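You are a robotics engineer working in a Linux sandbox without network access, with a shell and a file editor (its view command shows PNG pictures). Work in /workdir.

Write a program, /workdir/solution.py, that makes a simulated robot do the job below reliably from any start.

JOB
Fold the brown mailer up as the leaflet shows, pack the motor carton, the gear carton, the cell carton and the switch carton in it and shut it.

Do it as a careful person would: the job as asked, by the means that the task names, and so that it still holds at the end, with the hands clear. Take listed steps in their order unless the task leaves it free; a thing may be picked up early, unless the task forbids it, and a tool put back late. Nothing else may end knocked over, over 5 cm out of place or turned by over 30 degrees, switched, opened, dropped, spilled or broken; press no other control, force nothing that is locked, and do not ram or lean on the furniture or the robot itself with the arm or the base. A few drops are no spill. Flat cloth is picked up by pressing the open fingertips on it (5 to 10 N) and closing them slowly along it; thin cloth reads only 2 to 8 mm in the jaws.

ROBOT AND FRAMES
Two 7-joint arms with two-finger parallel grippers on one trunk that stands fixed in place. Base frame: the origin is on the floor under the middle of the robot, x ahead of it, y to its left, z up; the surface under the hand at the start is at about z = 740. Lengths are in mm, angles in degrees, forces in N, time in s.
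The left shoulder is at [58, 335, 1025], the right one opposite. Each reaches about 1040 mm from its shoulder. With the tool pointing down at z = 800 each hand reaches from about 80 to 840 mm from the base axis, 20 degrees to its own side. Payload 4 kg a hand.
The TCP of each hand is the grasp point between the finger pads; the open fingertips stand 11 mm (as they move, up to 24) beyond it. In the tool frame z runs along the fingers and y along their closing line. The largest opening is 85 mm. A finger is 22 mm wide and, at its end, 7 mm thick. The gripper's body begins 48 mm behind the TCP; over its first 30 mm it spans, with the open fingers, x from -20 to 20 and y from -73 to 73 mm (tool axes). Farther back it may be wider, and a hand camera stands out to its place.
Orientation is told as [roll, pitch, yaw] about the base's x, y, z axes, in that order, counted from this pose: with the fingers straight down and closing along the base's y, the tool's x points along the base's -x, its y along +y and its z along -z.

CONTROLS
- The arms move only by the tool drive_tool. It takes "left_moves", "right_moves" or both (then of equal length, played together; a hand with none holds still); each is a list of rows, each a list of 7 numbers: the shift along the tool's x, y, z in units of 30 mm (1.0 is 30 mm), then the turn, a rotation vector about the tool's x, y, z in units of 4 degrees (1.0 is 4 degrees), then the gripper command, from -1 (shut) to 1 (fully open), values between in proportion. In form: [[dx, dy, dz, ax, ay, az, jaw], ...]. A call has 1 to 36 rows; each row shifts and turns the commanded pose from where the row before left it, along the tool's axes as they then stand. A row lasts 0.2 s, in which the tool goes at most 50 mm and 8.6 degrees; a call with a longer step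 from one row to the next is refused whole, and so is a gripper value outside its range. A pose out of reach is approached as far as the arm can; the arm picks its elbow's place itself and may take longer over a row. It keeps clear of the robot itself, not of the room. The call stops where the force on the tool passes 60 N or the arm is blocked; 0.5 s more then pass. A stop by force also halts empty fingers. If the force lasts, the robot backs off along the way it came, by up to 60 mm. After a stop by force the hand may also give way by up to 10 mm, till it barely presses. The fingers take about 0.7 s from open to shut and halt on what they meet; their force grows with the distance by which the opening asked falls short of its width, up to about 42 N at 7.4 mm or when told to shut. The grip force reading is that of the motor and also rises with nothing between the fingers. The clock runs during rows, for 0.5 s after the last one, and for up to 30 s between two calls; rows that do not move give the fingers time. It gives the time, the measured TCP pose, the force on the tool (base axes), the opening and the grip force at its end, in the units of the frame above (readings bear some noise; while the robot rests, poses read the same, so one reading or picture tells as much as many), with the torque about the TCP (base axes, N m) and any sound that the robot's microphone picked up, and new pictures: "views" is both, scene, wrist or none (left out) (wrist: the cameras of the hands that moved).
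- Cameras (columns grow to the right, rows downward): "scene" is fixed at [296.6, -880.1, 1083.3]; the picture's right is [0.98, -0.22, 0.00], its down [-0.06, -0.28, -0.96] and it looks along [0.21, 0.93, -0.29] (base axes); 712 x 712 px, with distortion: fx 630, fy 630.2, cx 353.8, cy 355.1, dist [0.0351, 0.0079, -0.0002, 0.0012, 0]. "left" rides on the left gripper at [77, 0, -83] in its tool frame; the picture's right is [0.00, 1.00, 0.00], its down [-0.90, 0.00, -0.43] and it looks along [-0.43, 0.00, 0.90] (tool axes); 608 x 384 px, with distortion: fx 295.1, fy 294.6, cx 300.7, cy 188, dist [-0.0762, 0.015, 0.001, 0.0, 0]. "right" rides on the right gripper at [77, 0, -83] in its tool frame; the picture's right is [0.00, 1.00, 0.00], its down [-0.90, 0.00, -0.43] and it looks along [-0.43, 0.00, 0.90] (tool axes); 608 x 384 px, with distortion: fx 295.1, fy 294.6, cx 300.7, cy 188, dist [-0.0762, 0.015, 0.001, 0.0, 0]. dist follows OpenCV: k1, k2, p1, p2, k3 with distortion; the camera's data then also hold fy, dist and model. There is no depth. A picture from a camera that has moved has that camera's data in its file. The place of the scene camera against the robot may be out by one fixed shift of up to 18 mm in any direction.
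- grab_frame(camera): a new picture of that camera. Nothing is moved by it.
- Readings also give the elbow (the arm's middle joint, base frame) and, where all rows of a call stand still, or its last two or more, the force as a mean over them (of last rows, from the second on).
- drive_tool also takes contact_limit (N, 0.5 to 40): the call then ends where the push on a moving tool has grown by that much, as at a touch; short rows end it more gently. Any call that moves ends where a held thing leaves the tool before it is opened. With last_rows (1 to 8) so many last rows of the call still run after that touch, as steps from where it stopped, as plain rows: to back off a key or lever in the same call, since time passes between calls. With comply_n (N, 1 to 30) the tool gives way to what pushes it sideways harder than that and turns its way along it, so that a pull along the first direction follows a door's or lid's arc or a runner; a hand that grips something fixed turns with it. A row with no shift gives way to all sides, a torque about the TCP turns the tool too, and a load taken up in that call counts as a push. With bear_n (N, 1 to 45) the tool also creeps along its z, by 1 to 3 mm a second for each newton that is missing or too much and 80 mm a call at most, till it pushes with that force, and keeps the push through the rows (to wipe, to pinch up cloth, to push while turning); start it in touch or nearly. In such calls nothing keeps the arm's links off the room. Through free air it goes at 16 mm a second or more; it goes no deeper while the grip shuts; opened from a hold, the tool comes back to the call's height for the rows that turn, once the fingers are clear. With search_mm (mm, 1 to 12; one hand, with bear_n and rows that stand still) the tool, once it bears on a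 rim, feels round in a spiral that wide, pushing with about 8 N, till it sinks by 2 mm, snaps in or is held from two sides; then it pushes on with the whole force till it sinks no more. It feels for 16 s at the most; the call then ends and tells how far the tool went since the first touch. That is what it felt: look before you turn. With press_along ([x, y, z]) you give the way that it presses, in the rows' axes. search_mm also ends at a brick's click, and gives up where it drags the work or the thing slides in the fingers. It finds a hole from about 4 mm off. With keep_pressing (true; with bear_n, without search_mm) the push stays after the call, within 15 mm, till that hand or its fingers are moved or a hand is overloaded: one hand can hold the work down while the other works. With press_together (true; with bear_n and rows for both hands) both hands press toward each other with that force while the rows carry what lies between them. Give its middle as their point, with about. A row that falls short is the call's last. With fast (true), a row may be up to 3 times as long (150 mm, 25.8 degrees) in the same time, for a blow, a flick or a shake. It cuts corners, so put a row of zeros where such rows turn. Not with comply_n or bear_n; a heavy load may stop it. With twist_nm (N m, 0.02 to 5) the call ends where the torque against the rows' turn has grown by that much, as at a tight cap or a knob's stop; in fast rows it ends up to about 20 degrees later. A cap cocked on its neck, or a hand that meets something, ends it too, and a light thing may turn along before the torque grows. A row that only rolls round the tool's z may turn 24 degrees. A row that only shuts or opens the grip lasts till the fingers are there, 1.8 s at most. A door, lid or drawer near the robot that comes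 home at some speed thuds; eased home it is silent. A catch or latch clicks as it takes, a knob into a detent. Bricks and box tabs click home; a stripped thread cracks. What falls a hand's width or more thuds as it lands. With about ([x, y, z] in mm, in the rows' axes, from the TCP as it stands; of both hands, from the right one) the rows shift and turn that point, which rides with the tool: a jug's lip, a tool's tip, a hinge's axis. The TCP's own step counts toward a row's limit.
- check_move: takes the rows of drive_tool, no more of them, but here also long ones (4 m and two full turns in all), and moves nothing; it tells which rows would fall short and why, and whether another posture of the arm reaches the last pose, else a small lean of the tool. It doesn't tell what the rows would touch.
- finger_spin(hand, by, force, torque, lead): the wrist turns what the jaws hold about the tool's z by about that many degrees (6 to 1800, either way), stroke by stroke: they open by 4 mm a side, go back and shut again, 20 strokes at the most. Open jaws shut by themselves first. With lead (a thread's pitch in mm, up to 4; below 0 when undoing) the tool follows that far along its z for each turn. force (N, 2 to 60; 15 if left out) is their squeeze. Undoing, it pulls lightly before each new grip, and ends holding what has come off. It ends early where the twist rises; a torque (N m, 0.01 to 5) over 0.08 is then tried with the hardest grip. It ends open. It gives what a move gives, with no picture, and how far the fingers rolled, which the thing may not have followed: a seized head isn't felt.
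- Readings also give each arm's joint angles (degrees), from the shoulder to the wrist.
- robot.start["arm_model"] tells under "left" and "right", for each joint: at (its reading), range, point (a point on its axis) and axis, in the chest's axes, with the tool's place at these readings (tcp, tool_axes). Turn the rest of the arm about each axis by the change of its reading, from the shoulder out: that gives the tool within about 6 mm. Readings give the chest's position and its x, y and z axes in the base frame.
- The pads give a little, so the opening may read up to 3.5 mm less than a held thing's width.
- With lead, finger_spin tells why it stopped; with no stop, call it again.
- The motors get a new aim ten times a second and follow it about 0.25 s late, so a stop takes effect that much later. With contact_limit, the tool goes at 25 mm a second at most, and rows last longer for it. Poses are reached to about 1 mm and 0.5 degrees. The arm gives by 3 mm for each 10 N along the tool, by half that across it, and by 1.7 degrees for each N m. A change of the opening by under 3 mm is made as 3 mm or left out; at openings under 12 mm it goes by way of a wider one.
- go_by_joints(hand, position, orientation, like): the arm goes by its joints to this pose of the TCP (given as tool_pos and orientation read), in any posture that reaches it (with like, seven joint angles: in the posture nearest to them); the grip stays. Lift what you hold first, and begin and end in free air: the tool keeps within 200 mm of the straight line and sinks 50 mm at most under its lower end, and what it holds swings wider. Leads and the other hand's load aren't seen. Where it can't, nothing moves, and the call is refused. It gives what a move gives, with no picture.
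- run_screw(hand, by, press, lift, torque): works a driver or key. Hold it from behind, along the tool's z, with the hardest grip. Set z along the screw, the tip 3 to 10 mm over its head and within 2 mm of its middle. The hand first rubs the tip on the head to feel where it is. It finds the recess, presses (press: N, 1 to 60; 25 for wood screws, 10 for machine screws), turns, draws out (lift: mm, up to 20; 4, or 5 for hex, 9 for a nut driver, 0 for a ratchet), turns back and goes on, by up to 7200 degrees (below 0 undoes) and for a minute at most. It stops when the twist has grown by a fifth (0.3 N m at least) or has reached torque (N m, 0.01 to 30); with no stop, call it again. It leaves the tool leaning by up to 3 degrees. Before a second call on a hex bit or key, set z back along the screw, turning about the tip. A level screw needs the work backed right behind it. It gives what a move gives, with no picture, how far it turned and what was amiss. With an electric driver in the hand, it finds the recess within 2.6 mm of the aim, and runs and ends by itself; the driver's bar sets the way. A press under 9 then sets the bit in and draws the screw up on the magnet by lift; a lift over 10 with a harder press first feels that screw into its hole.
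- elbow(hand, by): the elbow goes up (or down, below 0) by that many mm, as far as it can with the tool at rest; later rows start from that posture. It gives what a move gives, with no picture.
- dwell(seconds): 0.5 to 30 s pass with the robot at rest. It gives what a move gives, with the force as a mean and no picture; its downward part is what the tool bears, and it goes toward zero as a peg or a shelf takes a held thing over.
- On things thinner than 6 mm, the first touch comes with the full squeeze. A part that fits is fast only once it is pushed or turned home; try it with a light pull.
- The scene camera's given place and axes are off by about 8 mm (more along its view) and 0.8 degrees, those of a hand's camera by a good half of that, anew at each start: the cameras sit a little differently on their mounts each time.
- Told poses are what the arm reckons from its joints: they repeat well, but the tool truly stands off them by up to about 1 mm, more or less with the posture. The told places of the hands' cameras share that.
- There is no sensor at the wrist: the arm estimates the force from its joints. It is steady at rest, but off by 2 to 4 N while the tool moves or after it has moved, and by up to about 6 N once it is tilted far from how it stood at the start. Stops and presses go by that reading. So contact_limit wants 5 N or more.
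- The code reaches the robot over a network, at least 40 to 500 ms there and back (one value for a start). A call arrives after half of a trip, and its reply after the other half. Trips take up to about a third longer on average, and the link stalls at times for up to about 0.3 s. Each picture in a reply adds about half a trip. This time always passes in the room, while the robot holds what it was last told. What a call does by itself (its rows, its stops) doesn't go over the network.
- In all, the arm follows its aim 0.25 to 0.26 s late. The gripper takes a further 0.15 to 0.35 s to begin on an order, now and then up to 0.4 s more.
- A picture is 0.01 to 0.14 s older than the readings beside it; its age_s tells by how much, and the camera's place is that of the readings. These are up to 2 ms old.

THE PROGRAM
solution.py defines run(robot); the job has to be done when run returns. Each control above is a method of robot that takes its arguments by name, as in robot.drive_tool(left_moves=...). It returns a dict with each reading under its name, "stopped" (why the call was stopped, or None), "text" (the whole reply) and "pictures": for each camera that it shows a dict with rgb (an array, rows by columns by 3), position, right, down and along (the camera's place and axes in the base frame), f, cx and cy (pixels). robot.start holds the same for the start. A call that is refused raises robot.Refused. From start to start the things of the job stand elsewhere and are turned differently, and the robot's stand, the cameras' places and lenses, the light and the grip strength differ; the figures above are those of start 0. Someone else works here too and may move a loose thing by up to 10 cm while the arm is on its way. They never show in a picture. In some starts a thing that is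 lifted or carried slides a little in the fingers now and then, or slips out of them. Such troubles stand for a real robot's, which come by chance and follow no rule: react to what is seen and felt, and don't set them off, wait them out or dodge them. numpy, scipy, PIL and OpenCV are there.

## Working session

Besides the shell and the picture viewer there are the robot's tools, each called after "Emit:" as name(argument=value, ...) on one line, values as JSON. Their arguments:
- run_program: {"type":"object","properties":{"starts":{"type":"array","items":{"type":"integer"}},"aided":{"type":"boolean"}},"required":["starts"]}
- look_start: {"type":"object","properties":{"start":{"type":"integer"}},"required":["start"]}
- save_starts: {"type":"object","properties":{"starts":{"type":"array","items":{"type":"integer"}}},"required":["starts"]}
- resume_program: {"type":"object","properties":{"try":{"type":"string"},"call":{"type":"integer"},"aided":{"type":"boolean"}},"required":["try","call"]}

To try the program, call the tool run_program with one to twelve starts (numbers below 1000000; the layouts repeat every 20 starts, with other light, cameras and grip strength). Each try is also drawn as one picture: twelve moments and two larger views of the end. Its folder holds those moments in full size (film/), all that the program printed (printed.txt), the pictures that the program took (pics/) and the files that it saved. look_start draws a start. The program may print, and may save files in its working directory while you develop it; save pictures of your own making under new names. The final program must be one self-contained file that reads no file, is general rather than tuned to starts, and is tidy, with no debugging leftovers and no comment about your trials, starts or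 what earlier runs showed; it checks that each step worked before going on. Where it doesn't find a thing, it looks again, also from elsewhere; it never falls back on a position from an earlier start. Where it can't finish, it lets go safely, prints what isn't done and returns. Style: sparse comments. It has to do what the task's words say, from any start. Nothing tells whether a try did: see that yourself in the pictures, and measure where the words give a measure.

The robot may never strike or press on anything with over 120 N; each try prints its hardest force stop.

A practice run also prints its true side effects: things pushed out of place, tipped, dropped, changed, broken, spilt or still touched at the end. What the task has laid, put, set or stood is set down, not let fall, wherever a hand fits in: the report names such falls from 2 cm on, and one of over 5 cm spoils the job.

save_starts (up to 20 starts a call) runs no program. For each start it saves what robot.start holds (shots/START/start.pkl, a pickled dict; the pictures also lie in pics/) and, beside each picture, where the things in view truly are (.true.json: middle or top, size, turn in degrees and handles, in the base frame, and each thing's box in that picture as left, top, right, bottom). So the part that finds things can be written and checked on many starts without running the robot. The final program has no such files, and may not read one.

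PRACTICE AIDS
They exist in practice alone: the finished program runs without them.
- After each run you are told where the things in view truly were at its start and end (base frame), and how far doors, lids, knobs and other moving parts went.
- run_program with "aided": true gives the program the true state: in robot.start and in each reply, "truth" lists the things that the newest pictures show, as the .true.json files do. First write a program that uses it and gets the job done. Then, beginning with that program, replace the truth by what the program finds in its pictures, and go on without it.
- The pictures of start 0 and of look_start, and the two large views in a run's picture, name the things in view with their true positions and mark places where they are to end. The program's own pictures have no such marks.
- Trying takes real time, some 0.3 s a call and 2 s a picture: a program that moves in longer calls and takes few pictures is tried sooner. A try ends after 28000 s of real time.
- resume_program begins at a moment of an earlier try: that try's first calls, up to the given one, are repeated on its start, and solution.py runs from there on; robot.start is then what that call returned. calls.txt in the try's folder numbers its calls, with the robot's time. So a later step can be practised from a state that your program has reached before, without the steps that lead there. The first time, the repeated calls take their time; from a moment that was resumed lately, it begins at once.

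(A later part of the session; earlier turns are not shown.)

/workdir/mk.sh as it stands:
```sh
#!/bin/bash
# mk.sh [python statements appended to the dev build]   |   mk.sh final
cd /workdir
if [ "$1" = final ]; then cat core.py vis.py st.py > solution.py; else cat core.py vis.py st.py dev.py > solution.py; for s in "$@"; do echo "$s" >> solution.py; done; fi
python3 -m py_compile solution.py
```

```bash
cd /workdir && sed -n 351,690p st.py; cat w/e3.py w/e4.py res.sh
```

```text
    b.swing(-h, m.F, shifted(P, -30 * h, -50, 120), -15)
    b.go(-h, m.F(shifted(P, 0, -25, 60), P, held) + WAIT * 2, v=20)
    b.check_grip(-h, 'the finished side', 7, 12)
    slide(b, m, -h, held, lock_frame(b, h))
    m.expect({('ear', 1, h): 90, ('ear', -1, h): 90})
    roll(b, m, h)
    leave_side(b, slide(b, m, -h, held, b.home), -h, on_side(-h, 84.7, 17, 40))
    park(b, *HAND)


# Cartons

SLOTS = dict(motor=(-22, 21, -32), gear=(22, 24, 32), cell=(0, -27, 0), switch=(0, 22, 0))  # set down at, pushed by


def grip_frame(C, F, h, across):
    """Of the carton's two frames in which the jaws close along x, the one that suits the arm and clears the lid."""
    shoulder = A(58, -335 * h, C.o[2])
    radial = np.degrees(np.arctan2(*(C.o - shoulder)[1::-1])) - 90
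    least = (h * (radial - C.yaw - 90 * across) + 10) % 180 - 10

    def rated(turn):
        K = Frame(*C.o[:2], radial - h * turn, C.o[2])
        reach = np.linalg.norm(K.place((0, -106 * across, 0)) - shoulder)
        u, v, _ = F.local(K.place((0, -120, 0)))
        strain = max(abs(reach - 490) - 150, 0) + max(abs(turn - 112) - 97, 0) / 4
        return strain + 300 * (abs(u) < 160 and -85 < v < 105), K

    return min(rated(least), rated(least + 180), key=lambda pair: pair[0])[1]


class Grip:
    """Hand h's hold on a carton, across its width or else by its ends. In its frame K the jaws close along x."""

    def __init__(self, b, h, name, across):
        self.b, self.h, self.name, self.across = b, h, name, across
        self.R, self.K, self.w = rx(20 * across) @ side_tool(h, 0), None, None

    def __call__(self, x, y, z, gap=None):
        """The hand's pose with the carton's foot at this place. With a gap the jaws stand that much wider."""
        P = tip((0, 2 * self.across, 7 + self.across), self.R, self.w)
        return shifted(P, x, y, z, w=0 if gap is None else self.w + gap)

    def hover(self, C, F):
        """Comes down over the carton look by look, and gives it as last seen."""
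        self.K, self.w = grip_frame(C, F, self.h, self.across), C.size[self.across]
        self.b.swing(self.h, self.K, self(0, 0, 120), 6)
        for z in (120, 40, 40, 40):
            self.b.go(self.h, self.K(self(0, 0, z, 26)))
            C, before = find_carton(self.b.view(self.h), self.name), self.K
            if C:
                turn = (C.yaw + 90 * self.across - before.yaw + 90) % 180 - 90
                self.K, self.w = Frame(*C.o[:2], before.yaw + turn, C.o[2]), C.size[self.across]
            if not C or not self.K.near(before, 40, 30):
                raise Failed('it is no longer under the hand')
            if z < 100 and self.K.near(before, 5, 5):
                break
        return C

    def neighbour(self):
        """Another carton on which a finger would come down, or None."""
        fingers = self.K.o[:2], (self.w + 46, 30), self.K.yaw
        for N in [find_carton(self.b.views[-1], name) for name in CARTONS if name != self.name]:
            if N and cv2.rotatedRectangleIntersection((N.o[:2], N.size[:2], N.yaw), fingers)[0]:
                return N

    def take(self):
        self.b.go(self.h, self.K(self(0, 0, 35, 26)))
        if not self.b.go(self.h, self.K(self(0, 0, 0, 26)), contact_limit=10):
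            raise Failed('the fingers touched something')
        self.carry(self.K(self(0, 0, 0)) + WAIT * 4)

    def carry(self, way):
        self.b.go(self.h, way, v=35)
        self.b.check_grip(self.h, f'the {self.name} carton', self.w - 4, self.w + 10)

    def set_down(self, F, x, y, z):
        """Lowers the carton to z or till it touches, and gives the height of its foot."""
        self.b.go(self.h, F(self(x, y, z)), contact_limit=10)
        return F.local(self.b.measured(self.h)[0])[2] - self(0, 0, 0)[0][2]

    def release(self, F, x, y, z, rise):
        """Opens just enough, also for a carton that hangs askew, and rises."""
        gap = 5 + max(self.b.width(self.h) - self.w, 0)
        self.b.go(self.h, F(self(x, y, z, gap)) + WAIT * 4 + F(self(x, y, z + rise, gap)), v=12)


def set_apart(b, m, grip, C, N):
    """Takes carton C by its other sides and moves it away from its neighbour N."""
    h, away = grip.h, grip.K.M[:, 0] * -25 * np.sign(grip.K.local(N.o)[0])
    b.go(h, grip.K(grip(0, 0, 120)))
    park(b, h)
    grip = Grip(b, h, grip.name, not grip.across)
    grip.hover(C, m.F)
    grip.take()
    x, y, _ = away @ grip.K.M
    grip.carry(grip.K(grip(0, 0, 10), grip(x, y, 10)))
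    grip.release(grip.K, x, y, grip.set_down(grip.K, x, y, 0), 120)
    park(b, h)


def inside(m, C):
    return C is not None and (np.abs(m.F.local(C.o)[:2]) < (72, 48)).all()


def packed(b, m, name):
    return any(inside(m, find_carton(view, name)) for view in b.views)


def make_room(b, m, h, C):
    """Slides the box home, or as far past it as hand h needs to get at a carton that lies beside it."""
    x, y, _ = b.home.o
    to = Frame(x, y + h * np.clip(215 - h * (y - C.o[1]), 0, 125), -90)
    if not m.F.near(to, 25, 12):
        hold_front(b, m.F, -h, 90)
        leave_front(b, slide(b, m, -h, on_front(-h, 90), to), -h, 90)
        park(b, -h)


def pack(b, m, name, seen):
    """Picks a carton up, sets it down in its slot and pushes it aside to leave room for the fingers next time."""
    def behind(gap, z):
        return tip((u - np.sign(push) * (grip.w / 2 + 13 + gap), v + 2, z), grip.R)

    C = seen.pop(name, None) or best_of(b.views[-2:], name) or seek(b, [name])[name]
    if inside(m, C):
        return
    h, (u, v, push) = 1 if C.o[1] < m.F.o[1] else -1, SLOTS[name]
    make_room(b, m, h, C)
    grip = Grip(b, h, name, name != 'cell')
    C, N = grip.hover(C, m.F), grip.neighbour()
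    if N:
        return set_apart(b, m, grip, C, N)
    grip.take()
    side = Frame(*m.F.place((280 * h, -10, 0))[:2], m.F.yaw - 20 * h)
    way = [E(grip(0, 0, 45))[0] for E in grip.K.toward(side, 5, (0, 0, 0))]
    try:
        grip.carry(way)
        if not m.see(side_views(b, m.F, [-h])):
            raise Failed('the box is not found')
        F = m.F
        grip.carry(F(grip(200 * h, -10, 82)))
        grip.carry(F(grip(u, -10, 82), grip(u, v, 72)))
        height = grip.set_down(F, u, v, 2)
        if height > 30:
            b.go(h, F(grip(u, v, 90), grip(u, -10, 90), grip(200 * h, -10, 90)))
            raise Failed('it does not go down')
    except Failed:
        if b.width(h) > 10:
            b.go(h, b.by(h, 0, 0, 10) + way[::-1], v=35)
            grip.set_down(grip.K, 0, 0, -4)
        raise
    grip.release(F, u, v, max(height, 2.5), 24)
    if push and height < 10:
        b.go(h, F(behind(5, C.size[2] + 20)) + WAIT * 2 + F(behind(5, 11)), v=15)
        b.go(h, F(behind(-abs(push), 11), behind(3 - abs(push), 14)), v=7)
    b.go(h, b.by(h, 0, 0, 40) + F(grip(u / 2, 0, 125)))
    b.view(h)
    b.go(h, side(grip(0, 0, 150)))
    park(b, h)


# Lid

def on_wing(h, a, w=0):
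    return turned(tip((106 * h, 56.5, 128), wall_tool(h, 90, 25), w), rz(-h * a), (77.2 * h, 56.5, 0))


def take_wing(b, F, h):
    P = on_wing(h, 0, 50)
    b.swing(h, F, shifted(backed(P, 100), 0, -10, 0), -5)
    b.go(h, F(backed(P, 60), P, on_wing(h, 0)) + WAIT * 3, v=20)
    b.check_grip(h, 'the wing', 1.5, 5)


def crease_tuck(b, m):
    def bent(a, w=0):
        return turned(shifted(P, 0, 0, 0, w=w), rx(a), TUCK)

    F, P = m.F, tip((48, 56.5, 194), wall_tool(1, 90, 86) @ rz(180))
    b.swing(1, F, shifted(backed(P, 90), 0, 0, 20), -5)
    b.go(1, F(backed(P, 55, 50), backed(P, 0, 50), P) + WAIT * 3, v=20)
    b.check_grip(1, 'the tuck flap', 1.5, 5)
    m.expect({'tuck': 30})
    b.go(1, F(*[bent(a) for a in range(15, 91, 15)]) + WAIT * 5, turn=6)
    Q = bent(40, 30)
    b.go(1, F(bent(65), bent(42), Q) + WAIT * 2 + F(backed(Q, 60), shifted(backed(Q, 100), 0, 20, 30)), turn=6)


def crease_flaps(b, m):
    """Bends the tuck flap while the front wall is held, then each wing while the other one is held."""
    hold_front(b, m.F, -1, 90)
    F = slide(b, m, -1, on_front(-1, 90), b.home)
    crease_tuck(b, m)
    take_wing(b, F, 1)
    leave_front(b, F, -1, 90)
    take_wing(b, F, -1)
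    for h in HAND:
        m.expect({('wing', h): 60})
        b.go(h, F(*[on_wing(h, a) for a in range(15, 121, 15)]) + WAIT * 7, turn=6)
        b.go(h, F(*[on_wing(h, a) for a in (100, 80, 60)]))
    for h in HAND:
        P = on_wing(h, 60, 26)
        b.go(h, F(P) + WAIT * 2 + F(backed(P, 60), shifted(backed(P, 70), 90 * h, 20, 10)), v=25)
    park(b, *HAND)


def astride(h, lid, out, r, off=0):
    """Open jaws over the edge between the lid and a wing: the inner fingertip bears on the lid, r from its crease."""
    lead = min(45, 82 - lid)
    p = LID + r * slope(lid) + (1.4 + 11 * cs(lead)[1] + off) * slope(lid - 90) + A(h * (52.6 + out), 0, 0)
    return tip(p, rx(lid + lead - 90) @ side_tool(h, 42) @ rz(180), 35, (-h, 0, 0))


def wings_in(b, m):
    """Both hands squeeze the wings in at their roots and lower the lid till the side walls hold them."""
    def both(*rows):
        return {h: F(*[astride(h, *row) for row in rows]) for h in HAND}

    F = m.F
    for h in HAND:
        b.swing(h, F, shifted(astride(h, 15, 70, 100, 50), 0, 0, 50), 6)
    b.go(both((0, 50, 100, 12), (0, 16, 100, 4)))
    b.go(both((0, 8, 99, 2), (0, -6, 98, 1), (0, -6, 95)), v=4)
    m.expect({'lid': 46, ('wing', 1): 88, ('wing', -1): 88})
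    b.go(both((10, -6, 94), (20, -6, 94), (33, -6, 94), (42, -6, 93), (50, -5, 91), (60, -1, 91), (70, 1, 92)), v=8)
    b.wait(6)
    b.go(both((66, 3, 94), (55, 6, 94), (45, 10, 94), (45, 70, 94, 50)), v=12)
    b.go({h: b.by(h, *F.M @ (60 * h, 0, 60)) for h in HAND})
    park(b, *HAND)


CURL = ((52, 30, 34, 5), (54, 45, 33, 5), (54, 60, 33, 6), (54, 80, 32, 8), (54, 100, 31, 10), (54, 118, 30, 12),
        (59, 122, 28, 12), (64, 124, 26, 12), (69, 122, 23, 12), (74, 117, 19, 12), (79, 110, 15, 12))


def tuck_in(b, m):
    """The left hand backs the box; the right one curls the tuck flap behind the front wall and presses the lid home."""
    def fork(lid, tuck, r, tilt):
        p = LID + 109.7 * slope(lid) + r * slope(lid + tuck) + 1.4 * slope(lid + tuck - 90)
        return tip(p, wall_tool(1, 90 - tilt) @ rz(180), 45, (0, -1, 0))

    F, B, P = m.F, tip((0, 65.5, 42), rx(-20) @ wall_tool(-1, 90, 25) @ rz(180)), fork(50, 25, 34, 5)
    b.swing(-1, F, shifted(B, -40, 30, 110), 6)
    b.go(-1, F(shifted(B, 0, 22, 40), shifted(B, 0, 15, 0), B), v=25)
    b.swing(1, F, shifted(P, 0, 0, 80), -5)
    if m.angles['lid'] < 68:
        b.go(1, F(shifted(P, 0, 0, 30)))
        b.go(1, F(*[fork(*row) for row in CURL]), v=6)
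        b.go(1, b.by(1, 0, 0, 3, w=58) + WAIT * 2 + b.by(1, 0, 0, 60, w=58))
    m.expect({'lid': 89, 'tuck': 91})
    P = tip((0, -35, 58), wall_tool(1, 90) @ rz(180))
    b.go(1, F(shifted(P, 0, 0, 75), shifted(P, 0, 0, 45)) + WAIT * 2)
    b.go(1, F(P), contact_limit=20)
    b.wait(4)
    b.go({1: b.by(1, 0, 0, 60) + b.by(1, *F.M @ (120, 0, 130)), -1: F(shifted(B, 0, 15, 0), shifted(B, -90, 30, 130))})
    park(b, *HAND)


def shut(b, m):
    """A lid that stands a little open shows only from low at the side."""
    b.swing(1, m.F, lookout(wall_tool(1, 90, 72), (0, -10, 50), 320), -5)
    b.view(1)
    park(b, 1)
    return m.see(b.views) and m.angles['lid'] > 84 and m.angles['tuck'] > 80


# The job

def withdraw(b):
    """Lets go with both hands and parks them, as far as they will go."""
    def loosen(h):
        w = min(b.width(h) + 20, 85)
        b.go(h, b.by(h, 0, 0, 0, w=w) + WAIT * 3 + [backed(b.pose[h], 50, w)], v=20)

    def rise(h):
        b.go(h, b.by(h, 0, 0, max(TABLE + 300 - b.pose[h][0][2], 0)))

    b.sync(HAND)
    for move in (loosen, rise, lambda h: park(b, h)):
        for h in HAND:
            with suppress(Failed):
                move(h)


def step(b, m, what, action, done, tries=3):
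    """Repeats an action till the look after it shows it done."""
    for _ in range(tries):
        try:
            action()
        except Failed as why:
            print(f'{what}: {why}')
            withdraw(b)
        look(b, m)
        if done():
            return
    raise Failed('it did not work')


def plan(b, m, seen):
    """The steps of the job: what each is, its action, and its test."""
    def past(least, *creases):
        return lambda: all(m.angles[crease] > least for crease in creases)

    def locked(h):
        if m.angles['outer', h] > 83:
            m.expect({('outer', h): 90, ('top', h): 86, ('inner', h): 94, FRONT: 89.5, BACK: 89.5,
                      ('ear', 1, h): 90, ('ear', -1, h): 90}, loose=False)
            return True

    yield 'raising the front and back walls', partial(crease_walls, b, m), past(48, FRONT, BACK)
    for h in (-1, 1):
        creases = ('outer', h), ('ear', 1, h), ('ear', -1, h)
        yield f'folding the {HAND[h]} ears in', partial(crease_side, b, m, h), past(25, *creases)
    for h, lock in ((1, lock_first), (-1, lock_second)):
        yield f'locking the {HAND[h]} side', partial(lock, b, m, h), partial(locked, h)
    for name in CARTONS:
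        yield f'packing the {name} carton', partial(pack, b, m, name, seen), partial(packed, b, m, name), 5
    wings = ('wing', 1), ('wing', -1)
    yield 'bending the flaps', partial(crease_flaps, b, m), past(40, *wings)
    yield 'putting the wings in', partial(wings_in, b, m), lambda: m.angles['lid'] > 33 and past(75, *wings)()
    yield 'shutting the lid', partial(tuck_in, b, m), partial(shut, b, m)


def run(robot):
    b, todo = Bot(robot), [('the whole job',)]
    try:
        m, seen = survey(b)
        todo = list(plan(b, m, seen))
        while todo:
            step(b, m, *todo[0])
            del todo[0]
        print('The mailer is folded, packed and shut.')
    except Exception as why:
        withdraw(b)
        print(f'Not done ({why}):', ', '.join(what for what, *_ in todo))
RESUMES[0].update(call=217, F=(486., 65., -90.), home=65., errors={1: [0]*6, -1: [0]*6}, cartons={})
PEEK, STOP_AFTER = ('take', 'carry'), 9
def peek(b, tag):
    t = things(b.call('grab_frame', camera='scene')); t.update(things(b.call('grab_frame', camera='right')))
    print('  p', tag, 'w', b.width(1), b.last['right_ft_force'], {k: v for k, v in t.get('cell carton', {}).items() if k in ('centre', 'yaw', 'tilt')})
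def drop_at(**where):
    _carry = Grip.carry
    def carry(g, way):
        b, m = g.b, DEV['m']
        if g.name in where and len(way) == 2 and way[0][0][2] > 800:
            u = where.pop(g.name); print('FAULT', g.name, u)
            b.go(g.h, m.F(g(u, -10, 82)), v=35); b.go(g.h, b.by(g.h, 0, 0, 0, w=g.w + 16) + WAIT * 4 + b.by(g.h, 0, 0, 0, w=0) + WAIT * 2)
        _carry(g, way)
    Grip.carry = carry
_step3 = step
def step(b, m, *a):
    DEV['m'] = m; _step3(b, m, *a)
#!/bin/bash
# res.sh "RUNDIR:K RUNDIR:K ..." [statements] : build that resumes at step K of those runs; prints the call numbers
cd /workdir; L=$1; shift
S=$(python3 -c "
import pickle,sys
out=[]
for a in '$L'.split():
    d,k=a.split(':'); s=pickle.load(open('runs/%s/state%02d.pkl'%(d,int(k)),'rb'))
    if 'clock' not in s:
        r=[x for x in pickle.load(open('runs/%s/log.pkl'%d,'rb')) if x[0]==s['call']][0]; s['clock']=r[2]; s['hand']=r[4][1][0]
    s['hand']=[float(x) for x in s['hand']]; out.append(s); print(d,'call',s['call'],file=sys.stderr)
print('RESUMES =',out); print('for _s in RESUMES: _s[\"hand\"] = A(*_s[\"hand\"])')")
./mk.sh "$S" "$@"
```

```bash
cd /workdir && ./mk.sh final && awk 'length>120' solution.py | wc -l && wc -l solution.py && cp solution.py old/solution_072.py
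```

```text
0
1175 solution.py
```

Emit:
run_program(starts=[140,141,142,143,144,145,146,147,148,149])

```text
start 140: the program ran to its end; ended at 855 s after 303 calls; force stops 0; side effects: none; picture: runs/072_start140/film.png
truly, at the start (base frame, mm): brown mailer middle [524.0, -4.0, 741.0], turned -126.0 degrees; motor carton middle [586.0, 357.0, 755.0], turned -89.0 degrees; brown mailer inside top [527.0, -7.0, 743.0], turned -126.0 degrees; gear carton middle [435.0, -351.0, 754.0], turned 82.0 degrees; cell carton middle [522.0, -363.0, 753.0], turned 78.0 degrees; switch carton middle [674.0, 365.0, 753.0], turned -85.0 degrees; brown mailer left front ear middle [520.0, 134.0, 741.0], turned to -0.0 degrees (shut 90.0, open 0.0); brown mailer left wall top middle [612.0, 117.0, 741.0], turned to 0.0 degrees (shut 90.0, open 0.0); brown mailer left inner wall middle [630.0, 143.0, 741.0], turned to 0.0 degrees (shut 90.0, open 0.0); brown mailer left outer wall middle [593.0, 91.0, 741.0], turned to -0.0 degrees (shut 90.0, open 0.0); brown mailer right inner wall middle [417.0, -151.0, 741.0], turned to 0.0 degrees (shut 90.0, open 0.0); brown mailer right wall top middle [436.0, -126.0, 741.0], turned to 0.0 degrees (shut 90.0, open 0.0); brown mailer front wall middle [455.0, 46.0, 741.0], turned to 0.0 degrees (shut 90.0, open 0.0); brown mailer right outer wall middle [455.0, -99.0, 741.0], turned to -0.0 degrees (shut 90.0, open 0.0); brown mailer right back ear middle [528.0, -143.0, 741.0], turned to 0.0 degrees (shut 90.0, open 0.0); white kit tray middle [630.0, 361.0, 745.0], turned -85.0 degrees
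truly, at the end (base frame, mm): white kit tray middle [479.0, -357.0, 745.0], turned 82.0 degrees; brown mailer left wall top middle [471.0, 89.0, 800.0], turned to 89.0 degrees (shut 90.0, open 0.0); brown mailer right wall top middle [475.0, -81.0, 800.0], turned to 86.1 degrees (shut 90.0, open 0.0); white kit tray middle [630.0, 361.0, 745.0], turned -85.0 degrees; brown mailer left outer wall middle [471.0, 93.0, 771.0], turned to 89.5 degrees (shut 90.0, open 0.0); brown mailer right outer wall middle [475.0, -84.0, 771.0], turned to 89.5 degrees (shut 90.0, open 0.0); brown mailer left lid wing middle [471.0, 81.0, 777.0], turned to 88.9 degrees (shut 90.0, open 0.0); brown mailer right lid wing middle [474.0, -73.0, 777.0], turned to 88.9 degrees (shut 90.0, open 0.0); brown mailer right inner wall middle [474.0, -77.0, 771.0], turned to 93.2 degrees (shut 90.0, open 0.0); brown mailer left inner wall middle [471.0, 85.0, 771.0], turned to 90.3 degrees (shut 90.0, open 0.0); brown mailer lid middle [473.0, 4.0, 799.0], turned to 89.8 degrees (shut 90.0, open 0.0); brown mailer tuck flap middle [419.0, 3.0, 772.0], turned to 89.8 degrees (shut 90.0, open 0.0); brown mailer front wall middle [416.0, 3.0, 770.0], turned to 89.3 degrees (shut 90.0, open 0.0); brown mailer back wall middle [529.0, 5.0, 771.0], turned to 91.1 degrees (shut 90.0, open 0.0); red lead middle [704.0, 500.0, 743.0]
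truly, parts that move: brown mailer left front ear turns from 90 (shut) to 0 (open) degrees: -0 at the start, -0 to 143.6 on the way, 89.5 at the end; brown mailer left wall top turns from 90 (shut) to 0 (open) degrees: 0 at the start, 0 to 99 on the way, 89 at the end; brown mailer left inner wall turns from 90 (shut) to 0 (open) degrees: 0 at the start, 0 to 100.9 on the way, 90.3 at the end; brown mailer left outer wall turns from 90 (shut) to 0 (open) degrees: -0 at the start, -2.5 to 93 on the way, 89.5 at the end; brown mailer right inner wall turns from 90 (shut) to 0 (open) degrees: 0 at the start, 0 to 100.6 on the way, 93.2 at the end; brown mailer right wall top turns from 90 (shut) to 0 (open) degrees: 0 at the start, 0 to 99.2 on the way, 86.1 at the end; brown mailer front wall turns from 90 (shut) to 0 (open) degrees: 0 at the start, -21.3 to 107 on the way, 89.3 at the end; brown mailer right outer wall turns from 90 (shut) to 0 (open) degrees: -0 at the start, -0 to 93.1 on the way, 89.5 at the end
The mailer is folded, packed and shut.

start 141: the program ran to its end; ended at 954 s after 322 calls; force stops 0; side effects: none; picture: runs/072_start141/film.png
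truly, at the start (base frame, mm): brown mailer middle [527.0, -27.0, 741.0], turned -115.0 degrees; motor carton middle [521.0, 388.0, 755.0], turned -96.0 degrees; brown mailer inside top [531.0, -28.0, 743.0], turned -115.0 degrees; gear carton middle [513.0, -403.0, 754.0], turned 161.0 degrees; cell carton middle [542.0, -320.0, 753.0], turned 156.0 degrees; switch carton middle [609.0, 385.0, 753.0], turned -92.0 degrees; brown mailer right back ear middle [557.0, -162.0, 741.0], turned to 0.0 degrees (shut 90.0, open 0.0); brown mailer right wall top middle [464.0, -162.0, 741.0], turned to 0.0 degrees (shut 90.0, open 0.0); brown mailer right outer wall middle [477.0, -133.0, 741.0], turned to -0.0 degrees (shut 90.0, open 0.0); brown mailer right inner wall middle [450.0, -191.0, 741.0], turned to 0.0 degrees (shut 90.0, open 0.0); brown mailer right lid wing middle [640.0, -188.0, 741.0], turned to 0.0 degrees (shut 90.0, open 0.0); brown mailer left front ear middle [497.0, 109.0, 741.0], turned to -0.0 degrees (shut 90.0, open 0.0); brown mailer right front ear middle [404.0, -90.0, 741.0], turned to -0.0 degrees (shut 90.0, open 0.0); brown mailer back wall middle [605.0, -63.0, 741.0], turned to -0.0 degrees (shut 90.0, open 0.0); brown mailer left inner wall middle [604.0, 138.0, 741.0], turned to 0.0 degrees (shut 90.0, open 0.0); brown mailer left wall top middle [591.0, 109.0, 741.0], turned to 0.0 degrees (shut 90.0, open 0.0)
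truly, at the end (base frame, mm): brown mailer middle [472.0, 32.0, 741.0], turned -90.0 degrees; white kit tray middle [528.0, -361.0, 745.0], turned 161.0 degrees; white kit tray middle [565.0, 387.0, 745.0], turned -92.0 degrees; brown mailer right wall top middle [472.0, -53.0, 800.0], turned to 87.5 degrees (shut 90.0, open 0.0); brown mailer left wall top middle [472.0, 118.0, 800.0], turned to 87.1 degrees (shut 90.0, open 0.0); brown mailer right outer wall middle [472.0, -56.0, 771.0], turned to 89.5 degrees (shut 90.0, open 0.0); brown mailer left outer wall middle [472.0, 121.0, 771.0], turned to 89.5 degrees (shut 90.0, open 0.0); brown mailer right inner wall middle [472.0, -49.0, 771.0], turned to 91.8 degrees (shut 90.0, open 0.0); brown mailer left lid wing middle [472.0, 110.0, 777.0], turned to 88.9 degrees (shut 90.0, open 0.0); brown mailer left inner wall middle [472.0, 114.0, 771.0], turned to 92.2 degrees (shut 90.0, open 0.0); brown mailer lid middle [473.0, 32.0, 798.0], turned to 90.7 degrees (shut 90.0, open 0.0); brown mailer tuck flap middle [418.0, 32.0, 771.0], turned to 88.9 degrees (shut 90.0, open 0.0); brown mailer front wall middle [415.0, 32.0, 770.0], turned to 89.4 degrees (shut 90.0, open 0.0); red lead middle [703.0, 500.0, 743.0]; brown mailer back wall middle [528.0, 32.0, 771.0], turned to 91.0 degrees (shut 90.0, open 0.0)
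truly, parts that move: brown mailer right back ear turns from 90 (shut) to 0 (open) degrees: 0 at the start, -1.3 to 133.4 on the way, 89.5 at the end; brown mailer right wall top turns from 90 (shut) to 0 (open) degrees: 0 at the start, 0 to 98.7 on the way, 87.5 at the end; brown mailer right outer wall turns from 90 (shut) to 0 (open) degrees: -0 at the start, -2.7 to 93.5 on the way, 89.5 at the end; brown mailer right inner wall turns from 90 (shut) to 0 (open) degrees: 0 at the start, 0 to 100.7 on the way, 91.8 at the end; brown mailer right lid wing turns from 90 (shut) to 0 (open) degrees: 0 at the start, -5.1 to 118.9 on the way, 88.9 at the end; brown mailer left front ear turns from 90 (shut) to 0 (open) degrees: -0 at the start, -0 to 144.9 on the way, 89.5 at the end; brown mailer right front ear turns from 90 (shut) to 0 (open) degrees: -0 at the start, -0 to 146 on the way, 89.5 at the end; brown mailer back wall turns from 90 (shut) to 0 (open) degrees: -0 at the start, -0 to 138.9 on the way, 91 at the end
packing the switch carton: it is no longer under the hand
The mailer is folded, packed and shut.

start 142: the program ran to its end; ended at 854 s after 320 calls; force stops 0; side effects: none; picture: runs/072_start142/film.png
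truly, at the start (base frame, mm): brown mailer middle [507.0, 44.0, 741.0], turned -103.0 degrees; motor carton middle [556.0, 366.0, 755.0], turned 18.0 degrees; brown mailer inside top [511.0, 43.0, 743.0], turned -103.0 degrees; gear carton middle [490.0, -301.0, 754.0], turned 19.0 degrees; cell carton middle [519.0, -384.0, 753.0], turned 15.0 degrees; switch carton middle [522.0, 447.0, 753.0], turned 23.0 degrees; brown mailer left inner wall middle [548.0, 220.0, 741.0], turned to 0.0 degrees (shut 90.0, open 0.0); brown mailer left wall top middle [541.0, 190.0, 741.0], turned to 0.0 degrees (shut 90.0, open 0.0); white kit tray middle [539.0, 406.0, 745.0], turned 23.0 degrees; brown mailer left front ear middle [450.0, 170.0, 741.0], turned to -0.0 degrees (shut 90.0, open 0.0); brown mailer left outer wall middle [534.0, 158.0, 741.0], turned to -0.0 degrees (shut 90.0, open 0.0); brown mailer left back ear middle [614.0, 131.0, 741.0], turned to 0.0 degrees (shut 90.0, open 0.0); brown mailer right inner wall middle [465.0, -133.0, 741.0], turned to 0.0 degrees (shut 90.0, open 0.0); brown mailer right wall top middle [472.0, -102.0, 741.0], turned to 0.0 degrees (shut 90.0, open 0.0); brown mailer right outer wall middle [480.0, -71.0, 741.0], turned to -0.0 degrees (shut 90.0, open 0.0); brown mailer right front ear middle [400.0, -44.0, 741.0], turned to -0.0 degrees (shut 90.0, open 0.0)
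truly, at the end (base frame, mm): white kit tray middle [504.0, -343.0, 745.0], turned 19.0 degrees; white kit tray middle [539.0, 406.0, 745.0], turned 23.0 degrees; brown mailer left wall top middle [472.0, 123.0, 800.0], turned to 84.2 degrees (shut 90.0, open 0.0); brown mailer right wall top middle [475.0, -48.0, 800.0], turned to 85.9 degrees (shut 90.0, open 0.0); brown mailer left outer wall middle [472.0, 126.0, 771.0], turned to 89.5 degrees (shut 90.0, open 0.0); brown mailer left lid wing middle [472.0, 115.0, 777.0], turned to 88.9 degrees (shut 90.0, open 0.0); brown mailer right outer wall middle [475.0, -51.0, 771.0], turned to 89.5 degrees (shut 90.0, open 0.0); brown mailer right lid wing middle [475.0, -40.0, 777.0], turned to 88.9 degrees (shut 90.0, open 0.0); brown mailer left inner wall middle [472.0, 119.0, 772.0], turned to 95.1 degrees (shut 90.0, open 0.0); brown mailer right inner wall middle [475.0, -44.0, 771.0], turned to 93.4 degrees (shut 90.0, open 0.0); brown mailer lid middle [474.0, 37.0, 799.0], turned to 89.9 degrees (shut 90.0, open 0.0); brown mailer tuck flap middle [420.0, 37.0, 772.0], turned to 89.7 degrees (shut 90.0, open 0.0); brown mailer front wall middle [417.0, 37.0, 770.0], turned to 89.4 degrees (shut 90.0, open 0.0); brown mailer back wall middle [529.0, 38.0, 771.0], turned to 91.0 degrees (shut 90.0, open 0.0); red lead middle [704.0, 550.0, 743.0]
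truly, parts that move: brown mailer left inner wall turns from 90 (shut) to 0 (open) degrees: 0 at the start, 0 to 100.6 on the way, 95.1 at the end; brown mailer left wall top turns from 90 (shut) to 0 (open) degrees: 0 at the start, -0.1 to 98.9 on the way, 84.2 at the end; brown mailer left front ear turns from 90 (shut) to 0 (open) degrees: -0 at the start, -0 to 144.5 on the way, 89.5 at the end; brown mailer left outer wall turns from 90 (shut) to 0 (open) degrees: -0 at the start, -0 to 93.5 on the way, 89.5 at the end; brown mailer left back ear turns from 90 (shut) to 0 (open) degrees: 0 at the start, 0 to 130.3 on the way, 89.5 at the end; brown mailer right inner wall turns from 90 (shut) to 0 (open) degrees: 0 at the start, 0 to 100.7 on the way, 93.4 at the end; brown mailer right wall top turns from 90 (shut) to 0 (open) degrees: 0 at the start, 0 to 98.8 on the way, 85.9 at the end; brown mailer right outer wall turns from 90 (shut) to 0 (open) degrees: -0 at the start, -2.4 to 92.7 on the way, 89.5 at the end
packing the switch carton: it is no longer under the hand
The mailer is folded, packed and shut.

start 143: the program ran to its end; ended at 933 s after 303 calls; force stops 0; side effects: none; picture: runs/072_start143/film.png
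truly, at the start (base frame, mm): brown mailer middle [568.0, -25.0, 741.0], turned -25.0 degrees; motor carton middle [491.0, 312.0, 755.0], turned -16.0 degrees; brown mailer inside top [569.0, -22.0, 743.0], turned -25.0 degrees; gear carton middle [565.0, -429.0, 754.0], turned -136.0 degrees; cell carton middle [504.0, -365.0, 753.0], turned -140.0 degrees; switch carton middle [509.0, 398.0, 753.0], turned -11.0 degrees; brown mailer left lid wing middle [551.0, 171.0, 741.0], turned to 0.0 degrees (shut 90.0, open 0.0); brown mailer left back ear middle [504.0, 97.0, 741.0], turned to 0.0 degrees (shut 90.0, open 0.0); white kit tray middle [500.0, 355.0, 745.0], turned -12.0 degrees; brown mailer lid middle [640.0, 128.0, 741.0], turned to -0.0 degrees (shut 90.0, open 0.0); brown mailer tuck flap middle [674.0, 201.0, 741.0], turned to -0.0 degrees (shut 90.0, open 0.0); brown mailer left wall top middle [432.0, 38.0, 741.0], turned to 0.0 degrees (shut 90.0, open 0.0); brown mailer left inner wall middle [403.0, 52.0, 741.0], turned to 0.0 degrees (shut 90.0, open 0.0); brown mailer back wall middle [604.0, 52.0, 741.0], turned to -0.0 degrees (shut 90.0, open 0.0); brown mailer left outer wall middle [461.0, 25.0, 741.0], turned to -0.0 degrees (shut 90.0, open 0.0); white kit tray middle [535.0, -397.0, 745.0], turned -136.0 degrees
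truly, at the end (base frame, mm): brown mailer middle [474.0, -29.0, 741.0], turned -89.0 degrees; white kit tray middle [500.0, 355.0, 745.0], turned -12.0 degrees; white kit tray middle [535.0, -397.0, 745.0], turned -136.0 degrees; brown mailer right wall top middle [476.0, -114.0, 800.0], turned to 88.0 degrees (shut 90.0, open 0.0); brown mailer left wall top middle [472.0, 56.0, 800.0], turned to 87.3 degrees (shut 90.0, open 0.0); brown mailer right outer wall middle [476.0, -117.0, 771.0], turned to 89.5 degrees (shut 90.0, open 0.0); brown mailer left outer wall middle [471.0, 60.0, 771.0], turned to 89.5 degrees (shut 90.0, open 0.0); brown mailer right lid wing middle [476.0, -106.0, 777.0], turned to 88.9 degrees (shut 90.0, open 0.0); brown mailer left lid wing middle [472.0, 48.0, 777.0], turned to 88.9 degrees (shut 90.0, open 0.0); brown mailer right inner wall middle [476.0, -110.0, 771.0], turned to 91.3 degrees (shut 90.0, open 0.0); brown mailer left inner wall middle [472.0, 52.0, 771.0], turned to 92.0 degrees (shut 90.0, open 0.0); brown mailer lid middle [474.0, -29.0, 798.0], turned to 90.3 degrees (shut 90.0, open 0.0); brown mailer tuck flap middle [420.0, -30.0, 771.0], turned to 89.3 degrees (shut 90.0, open 0.0); brown mailer front wall middle [417.0, -30.0, 770.0], turned to 89.3 degrees (shut 90.0, open 0.0); brown mailer back wall middle [530.0, -27.0, 771.0], turned to 91.1 degrees (shut 90.0, open 0.0); red lead middle [703.0, 450.0, 743.0]
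truly, parts that move: brown mailer left lid wing turns from 90 (shut) to 0 (open) degrees: 0 at the start, -0.5 to 119.2 on the way, 88.9 at the end; brown mailer left back ear turns from 90 (shut) to 0 (open) degrees: 0 at the start, -0.2 to 134.3 on the way, 89.5 at the end; brown mailer lid turns from 90 (shut) to 0 (open) degrees: -0 at the start, -9.3 to 90.3 on the way, 90.3 at the end; brown mailer tuck flap turns from 90 (shut) to 0 (open) degrees: -0 at the start, -0 to 113.6 on the way, 89.3 at the end; brown mailer left wall top turns from 90 (shut) to 0 (open) degrees: 0 at the start, 0 to 98.9 on the way, 87.3 at the end; brown mailer left inner wall turns from 90 (shut) to 0 (open) degrees: 0 at the start, 0 to 100.6 on the way, 92 at the end; brown mailer back wall turns from 90 (shut) to 0 (open) degrees: -0 at the start, -0.1 to 138.8 on the way, 91.1 at the end; brown mailer left outer wall turns from 90 (shut) to 0 (open) degrees: -0 at the start, -0 to 93.8 on the way, 89.5 at the end
The mailer is folded, packed and shut.

start 144: the program ran to its end; ended at 888 s after 304 calls; force stops 0; side effects: none; picture: runs/072_start144/film.png
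truly, at the start (base frame, mm): brown mailer middle [422.0, 76.0, 741.0], turned -144.0 degrees; motor carton middle [467.0, 429.0, 755.0], turned 90.0 degrees; brown mailer inside top [424.0, 73.0, 743.0], turned -144.0 degrees; gear carton middle [348.0, -292.0, 754.0], turned 30.0 degrees; cell carton middle [393.0, -368.0, 753.0], turned 26.0 degrees; switch carton middle [379.0, 422.0, 753.0], turned 95.0 degrees; brown mailer right lid wing middle [442.0, -120.0, 741.0], turned to 0.0 degrees (shut 90.0, open 0.0); brown mailer left front ear middle [462.0, 208.0, 741.0], turned to -0.0 degrees (shut 90.0, open 0.0); white kit tray middle [423.0, 426.0, 745.0], turned 94.0 degrees; brown mailer right back ear middle [382.0, -57.0, 741.0], turned to 0.0 degrees (shut 90.0, open 0.0); brown mailer lid middle [521.0, -62.0, 741.0], turned to -0.0 degrees (shut 90.0, open 0.0); brown mailer back wall middle [472.0, 6.0, 741.0], turned to -0.0 degrees (shut 90.0, open 0.0); brown mailer tuck flap middle [568.0, -127.0, 741.0], turned to -0.0 degrees (shut 90.0, open 0.0); brown mailer left wall top middle [543.0, 163.0, 741.0], turned to 0.0 degrees (shut 90.0, open 0.0); brown mailer left inner wall middle [569.0, 182.0, 741.0], turned to 0.0 degrees (shut 90.0, open 0.0); brown mailer left outer wall middle [517.0, 144.0, 741.0], turned to -0.0 degrees (shut 90.0, open 0.0)
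truly, at the end (base frame, mm): brown mailer middle [474.0, 62.0, 741.0], turned -90.0 degrees; white kit tray middle [423.0, 426.0, 745.0], turned 94.0 degrees; white kit tray middle [371.0, -330.0, 745.0], turned 30.0 degrees; brown mailer right wall top middle [474.0, -23.0, 800.0], turned to 84.8 degrees (shut 90.0, open 0.0); brown mailer left wall top middle [473.0, 148.0, 800.0], turned to 85.7 degrees (shut 90.0, open 0.0); brown mailer right outer wall middle [474.0, -26.0, 771.0], turned to 89.5 degrees (shut 90.0, open 0.0); brown mailer left outer wall middle [473.0, 151.0, 771.0], turned to 89.5 degrees (shut 90.0, open 0.0); brown mailer right lid wing middle [474.0, -15.0, 776.0], turned to 88.9 degrees (shut 90.0, open 0.0); brown mailer right inner wall middle [474.0, -19.0, 772.0], turned to 94.4 degrees (shut 90.0, open 0.0); brown mailer left lid wing middle [473.0, 140.0, 776.0], turned to 88.9 degrees (shut 90.0, open 0.0); brown mailer left inner wall middle [473.0, 144.0, 772.0], turned to 93.6 degrees (shut 90.0, open 0.0); red plug middle [663.0, 524.0, 746.0], turned -90.0 degrees; teal club t-shirt middle [619.0, -481.0, 772.0], its own corners (two of the hem, then the upper outer ends) [[615.0, -402.0, 741.0], [623.0, -474.0, 741.0], [521.0, -530.0, 741.0], [696.0, -426.0, 741.0]], the middle of its top edge [597.0, -565.0, 745.0], 20% lying open; brown mailer lid middle [474.0, 62.0, 798.0], turned to 91.0 degrees (shut 90.0, open 0.0); brown mailer tuck flap middle [420.0, 62.0, 770.0], turned to 88.6 degrees (shut 90.0, open 0.0); brown mailer front wall middle [417.0, 62.0, 770.0], turned to 89.3 degrees (shut 90.0, open 0.0)
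truly, parts that move: brown mailer right lid wing turns from 90 (shut) to 0 (open) degrees: 0 at the start, -2.2 to 119.8 on the way, 88.9 at the end; brown mailer left front ear turns from 90 (shut) to 0 (open) degrees: -0 at the start, -0 to 146.3 on the way, 89.5 at the end; brown mailer right back ear turns from 90 (shut) to 0 (open) degrees: 0 at the start, -0.1 to 129 on the way, 89.5 at the end; brown mailer lid turns from 90 (shut) to 0 (open) degrees: -0 at the start, -9 to 91 on the way, 91 at the end; brown mailer back wall turns from 90 (shut) to 0 (open) degrees: -0 at the start, -0.1 to 138.9 on the way, 91.1 at the end; brown mailer tuck flap turns from 90 (shut) to 0 (open) degrees: -0 at the start, -0.1 to 117.2 on the way, 88.6 at the end; brown mailer left wall top turns from 90 (shut) to 0 (open) degrees: 0 at the start, 0 to 99.1 on the way, 85.7 at the end; brown mailer left inner wall turns from 90 (shut) to 0 (open) degrees: 0 at the start, 0 to 100.8 on the way, 93.6 at the end
The mailer is folded, packed and shut.

start 145: the program ran to its end; ended at 894 s after 304 calls; force stops 0; side effects: none; picture: runs/072_start145/film.png
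truly, at the start (base frame, mm): brown mailer middle [549.0, 6.0, 741.0], turned -104.0 degrees; motor carton middle [475.0, 258.0, 755.0], turned -32.0 degrees; brown mailer inside top [553.0, 5.0, 743.0], turned -104.0 degrees; gear carton middle [486.0, -451.0, 754.0], turned 117.0 degrees; cell carton middle [565.0, -412.0, 753.0], turned 112.0 degrees; switch carton middle [516.0, 336.0, 753.0], turned -27.0 degrees; brown mailer right inner wall middle [504.0, -169.0, 741.0], turned to 0.0 degrees (shut 90.0, open 0.0); brown mailer right wall top middle [512.0, -139.0, 741.0], turned to 0.0 degrees (shut 90.0, open 0.0); brown mailer left front ear middle [495.0, 134.0, 741.0], turned to -0.0 degrees (shut 90.0, open 0.0); brown mailer right outer wall middle [520.0, -107.0, 741.0], turned to -0.0 degrees (shut 90.0, open 0.0); white kit tray middle [525.0, -432.0, 745.0], turned 117.0 degrees; brown mailer right front ear middle [440.0, -79.0, 741.0], turned to -0.0 degrees (shut 90.0, open 0.0); brown mailer front wall middle [467.0, 28.0, 741.0], turned to 0.0 degrees (shut 90.0, open 0.0); brown mailer right back ear middle [603.0, -121.0, 741.0], turned to 0.0 degrees (shut 90.0, open 0.0); brown mailer left outer wall middle [578.0, 120.0, 741.0], turned to -0.0 degrees (shut 90.0, open 0.0); brown mailer left wall top middle [587.0, 152.0, 741.0], turned to 0.0 degrees (shut 90.0, open 0.0)
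truly, at the end (base frame, mm): white kit tray middle [495.0, 297.0, 745.0], turned -27.0 degrees; white kit tray middle [525.0, -432.0, 745.0], turned 117.0 degrees; brown mailer left wall top middle [474.0, 40.0, 800.0], turned to 86.9 degrees (shut 90.0, open 0.0); brown mailer right wall top middle [477.0, -131.0, 800.0], turned to 86.0 degrees (shut 90.0, open 0.0); brown mailer left outer wall middle [474.0, 43.0, 771.0], turned to 89.5 degrees (shut 90.0, open 0.0); brown mailer right outer wall middle [477.0, -134.0, 771.0], turned to 89.5 degrees (shut 90.0, open 0.0); brown mailer left lid wing middle [474.0, 32.0, 777.0], turned to 88.9 degrees (shut 90.0, open 0.0); brown mailer left inner wall middle [474.0, 36.0, 771.0], turned to 92.4 degrees (shut 90.0, open 0.0); brown mailer right inner wall middle [477.0, -127.0, 771.0], turned to 93.3 degrees (shut 90.0, open 0.0); brown mailer lid middle [476.0, -46.0, 799.0], turned to 89.9 degrees (shut 90.0, open 0.0); brown mailer tuck flap middle [422.0, -47.0, 772.0], turned to 89.7 degrees (shut 90.0, open 0.0); brown mailer front wall middle [419.0, -47.0, 770.0], turned to 89.4 degrees (shut 90.0, open 0.0); brown mailer back wall middle [532.0, -44.0, 771.0], turned to 91.0 degrees (shut 90.0, open 0.0); red lead middle [703.0, 450.0, 743.0]
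truly, parts that move: brown mailer right inner wall turns from 90 (shut) to 0 (open) degrees: 0 at the start, 0 to 101 on the way, 93.3 at the end; brown mailer right wall top turns from 90 (shut) to 0 (open) degrees: 0 at the start, 0 to 98.9 on the way, 86 at the end; brown mailer left front ear turns from 90 (shut) to 0 (open) degrees: -0 at the start, -0 to 147.1 on the way, 89.5 at the end; brown mailer right outer wall turns from 90 (shut) to 0 (open) degrees: -0 at the start, -2.6 to 93.6 on the way, 89.5 at the end; brown mailer right front ear turns from 90 (shut) to 0 (open) degrees: -0 at the start, -0 to 145.3 on the way, 89.5 at the end; brown mailer front wall turns from 90 (shut) to 0 (open) degrees: 0 at the start, -22.4 to 107.4 on the way, 89.4 at the end; brown mailer right back ear turns from 90 (shut) to 0 (open) degrees: 0 at the start, -1.5 to 132.6 on the way, 89.5 at the end; brown mailer left outer wall turns from 90 (shut) to 0 (open) degrees: -0 at the start, -0 to 93.1 on the way, 89.5 at the end
The mailer is folded, packed and shut.

start 146: the program ran to its end; ended at 875 s after 304 calls; force stops 0; side effects: none; picture: runs/072_start146/film.png
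truly, at the start (base frame, mm): brown mailer middle [524.0, 138.0, 741.0], turned -70.0 degrees; motor carton middle [552.0, 405.0, 755.0], turned -47.0 degrees; brown mailer inside top [528.0, 139.0, 743.0], turned -70.0 degrees; gear carton middle [529.0, -212.0, 754.0], turned -19.0 degrees; cell carton middle [501.0, -295.0, 753.0], turned -23.0 degrees; switch carton middle [612.0, 469.0, 753.0], turned -43.0 degrees; brown mailer left inner wall middle [460.0, 308.0, 741.0], turned to 0.0 degrees (shut 90.0, open 0.0); white kit tray middle [582.0, 437.0, 745.0], turned -43.0 degrees; brown mailer left wall top middle [471.0, 278.0, 741.0], turned to 0.0 degrees (shut 90.0, open 0.0); brown mailer right front ear middle [483.0, 6.0, 741.0], turned to -0.0 degrees (shut 90.0, open 0.0); brown mailer left back ear middle [564.0, 270.0, 741.0], turned to 0.0 degrees (shut 90.0, open 0.0); brown mailer left outer wall middle [483.0, 248.0, 741.0], turned to -0.0 degrees (shut 90.0, open 0.0); brown mailer right wall top middle [576.0, -2.0, 741.0], turned to 0.0 degrees (shut 90.0, open 0.0); brown mailer right inner wall middle [587.0, -32.0, 741.0], turned to 0.0 degrees (shut 90.0, open 0.0); brown mailer right outer wall middle [565.0, 28.0, 741.0], turned to -0.0 degrees (shut 90.0, open 0.0); brown mailer front wall middle [444.0, 108.0, 741.0], turned to 0.0 degrees (shut 90.0, open 0.0)
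truly, at the end (base frame, mm): brown mailer middle [474.0, 76.0, 741.0], turned -89.0 degrees; white kit tray middle [515.0, -254.0, 745.0], turned -19.0 degrees; white kit tray middle [582.0, 437.0, 745.0], turned -43.0 degrees; brown mailer left wall top middle [472.0, 161.0, 800.0], turned to 86.6 degrees (shut 90.0, open 0.0); brown mailer right wall top middle [476.0, -9.0, 800.0], turned to 83.6 degrees (shut 90.0, open 0.0); brown mailer left outer wall middle [472.0, 165.0, 771.0], turned to 89.5 degrees (shut 90.0, open 0.0); brown mailer right outer wall middle [476.0, -12.0, 771.0], turned to 89.5 degrees (shut 90.0, open 0.0); brown mailer left lid wing middle [473.0, 153.0, 777.0], turned to 88.9 degrees (shut 90.0, open 0.0); brown mailer right lid wing middle [476.0, -1.0, 777.0], turned to 88.9 degrees (shut 90.0, open 0.0); brown mailer left inner wall middle [472.0, 157.0, 771.0], turned to 92.7 degrees (shut 90.0, open 0.0); brown mailer right inner wall middle [476.0, -5.0, 772.0], turned to 95.7 degrees (shut 90.0, open 0.0); brown mailer lid middle [475.0, 76.0, 798.0], turned to 90.3 degrees (shut 90.0, open 0.0); brown mailer tuck flap middle [420.0, 75.0, 771.0], turned to 89.3 degrees (shut 90.0, open 0.0); brown mailer front wall middle [417.0, 75.0, 770.0], turned to 89.4 degrees (shut 90.0, open 0.0); brown mailer back wall middle [530.0, 77.0, 771.0], turned to 91.0 degrees (shut 90.0, open 0.0)
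truly, parts that move: brown mailer left inner wall turns from 90 (shut) to 0 (open) degrees: 0 at the start, 0 to 103.5 on the way, 92.7 at the end; brown mailer left wall top turns from 90 (shut) to 0 (open) degrees: 0 at the start, -0.1 to 99.2 on the way, 86.6 at the end; brown mailer right front ear turns from 90 (shut) to 0 (open) degrees: -0 at the start, -0 to 143.7 on the way, 89.5 at the end; brown mailer left back ear turns from 90 (shut) to 0 (open) degrees: 0 at the start, 0 to 130.6 on the way, 89.5 at the end; brown mailer left outer wall turns from 90 (shut) to 0 (open) degrees: -0 at the start, -0 to 93.6 on the way, 89.5 at the end; brown mailer right wall top turns from 90 (shut) to 0 (open) degrees: 0 at the start, 0 to 98.5 on the way, 83.6 at the end; brown mailer right inner wall turns from 90 (shut) to 0 (open) degrees: 0 at the start, 0 to 100.2 on the way, 95.7 at the end; brown mailer right outer wall turns from 90 (shut) to 0 (open) degrees: -0 at the start, -2.8 to 92.9 on the way, 89.5 at the end
The mailer is folded, packed and shut.

start 147: the program ran to its end; ended at 868 s after 320 calls; force stops 0; side effects: none; picture: runs/072_start147/film.png
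truly, at the start (base frame, mm): brown mailer middle [430.0, 14.0, 741.0], turned -162.0 degrees; motor carton middle [403.0, 254.0, 755.0], turned 5.0 degrees; brown mailer inside top [431.0, 10.0, 743.0], turned -162.0 degrees; gear carton middle [391.0, -331.0, 754.0], turned 22.0 degrees; cell carton middle [423.0, -413.0, 753.0], turned 17.0 degrees; switch carton middle [389.0, 341.0, 753.0], turned 9.0 degrees; brown mailer tuck flap middle [509.0, -223.0, 741.0], turned to -0.0 degrees (shut 90.0, open 0.0); brown mailer lid middle [483.0, -147.0, 741.0], turned to -0.0 degrees (shut 90.0, open 0.0); brown mailer left front ear middle [508.0, 129.0, 741.0], turned to -0.0 degrees (shut 90.0, open 0.0); brown mailer right lid wing middle [390.0, -179.0, 741.0], turned to 0.0 degrees (shut 90.0, open 0.0); brown mailer left lid wing middle [577.0, -117.0, 741.0], turned to 0.0 degrees (shut 90.0, open 0.0); brown mailer left outer wall middle [542.0, 51.0, 741.0], turned to -0.0 degrees (shut 90.0, open 0.0); brown mailer left wall top middle [572.0, 61.0, 741.0], turned to 0.0 degrees (shut 90.0, open 0.0); brown mailer back wall middle [457.0, -67.0, 741.0], turned to -0.0 degrees (shut 90.0, open 0.0); brown mailer left inner wall middle [602.0, 71.0, 741.0], turned to 0.0 degrees (shut 90.0, open 0.0); brown mailer front wall middle [403.0, 95.0, 741.0], turned to 0.0 degrees (shut 90.0, open 0.0)
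truly, at the end (base frame, mm): white kit tray middle [407.0, -372.0, 745.0], turned 22.0 degrees; white kit tray middle [396.0, 297.0, 745.0], turned 9.0 degrees; brown mailer right wall top middle [472.0, -127.0, 800.0], turned to 84.1 degrees (shut 90.0, open 0.0); brown mailer left wall top middle [473.0, 44.0, 800.0], turned to 86.8 degrees (shut 90.0, open 0.0); brown mailer right outer wall middle [472.0, -130.0, 771.0], turned to 89.5 degrees (shut 90.0, open 0.0); brown mailer left outer wall middle [473.0, 47.0, 771.0], turned to 89.5 degrees (shut 90.0, open 0.0); brown mailer right lid wing middle [472.0, -119.0, 776.0], turned to 88.9 degrees (shut 90.0, open 0.0); brown mailer right inner wall middle [472.0, -123.0, 772.0], turned to 95.1 degrees (shut 90.0, open 0.0); brown mailer left lid wing middle [473.0, 36.0, 776.0], turned to 88.9 degrees (shut 90.0, open 0.0); brown mailer left inner wall middle [473.0, 40.0, 771.0], turned to 92.5 degrees (shut 90.0, open 0.0); red lead middle [603.0, 450.0, 743.0]; brown mailer lid middle [473.0, -42.0, 798.0], turned to 90.8 degrees (shut 90.0, open 0.0); teal club t-shirt middle [670.0, -581.0, 772.0], its own corners (two of the hem, then the upper outer ends) [[665.0, -502.0, 741.0], [673.0, -574.0, 741.0], [571.0, -630.0, 741.0], [746.0, -526.0, 741.0]], the middle of its top edge [647.0, -665.0, 745.0], 20% lying open; brown mailer tuck flap middle [419.0, -41.0, 770.0], turned to 88.7 degrees (shut 90.0, open 0.0); brown mailer front wall middle [416.0, -41.0, 770.0], turned to 89.4 degrees (shut 90.0, open 0.0); brown mailer back wall middle [529.0, -42.0, 771.0], turned to 91.0 degrees (shut 90.0, open 0.0)
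truly, parts that move: brown mailer tuck flap turns from 90 (shut) to 0 (open) degrees: -0 at the start, -0.4 to 112.1 on the way, 88.7 at the end; brown mailer lid turns from 90 (shut) to 0 (open) degrees: -0 at the start, -9.2 to 90.8 on the way, 90.8 at the end; brown mailer left front ear turns from 90 (shut) to 0 (open) degrees: -0 at the start, -0 to 144.3 on the way, 89.5 at the end; brown mailer right lid wing turns from 90 (shut) to 0 (open) degrees: 0 at the start, -2 to 119.3 on the way, 88.9 at the end; brown mailer left lid wing turns from 90 (shut) to 0 (open) degrees: 0 at the start, 0 to 119.2 on the way, 88.9 at the end; brown mailer left outer wall turns from 90 (shut) to 0 (open) degrees: -0 at the start, -2.6 to 92.8 on the way, 89.5 at the end; brown mailer left wall top turns from 90 (shut) to 0 (open) degrees: 0 at the start, 0 to 99 on the way, 86.8 at the end; brown mailer back wall turns from 90 (shut) to 0 (open) degrees: -0 at the start, -0.1 to 138.9 on the way, 91 at the end
packing the switch carton: it is no longer under the hand
The mailer is folded, packed and shut.

start 148: the program ran to its end; ended at 878 s after 304 calls; force stops 0; side effects: none; picture: runs/072_start148/film.png
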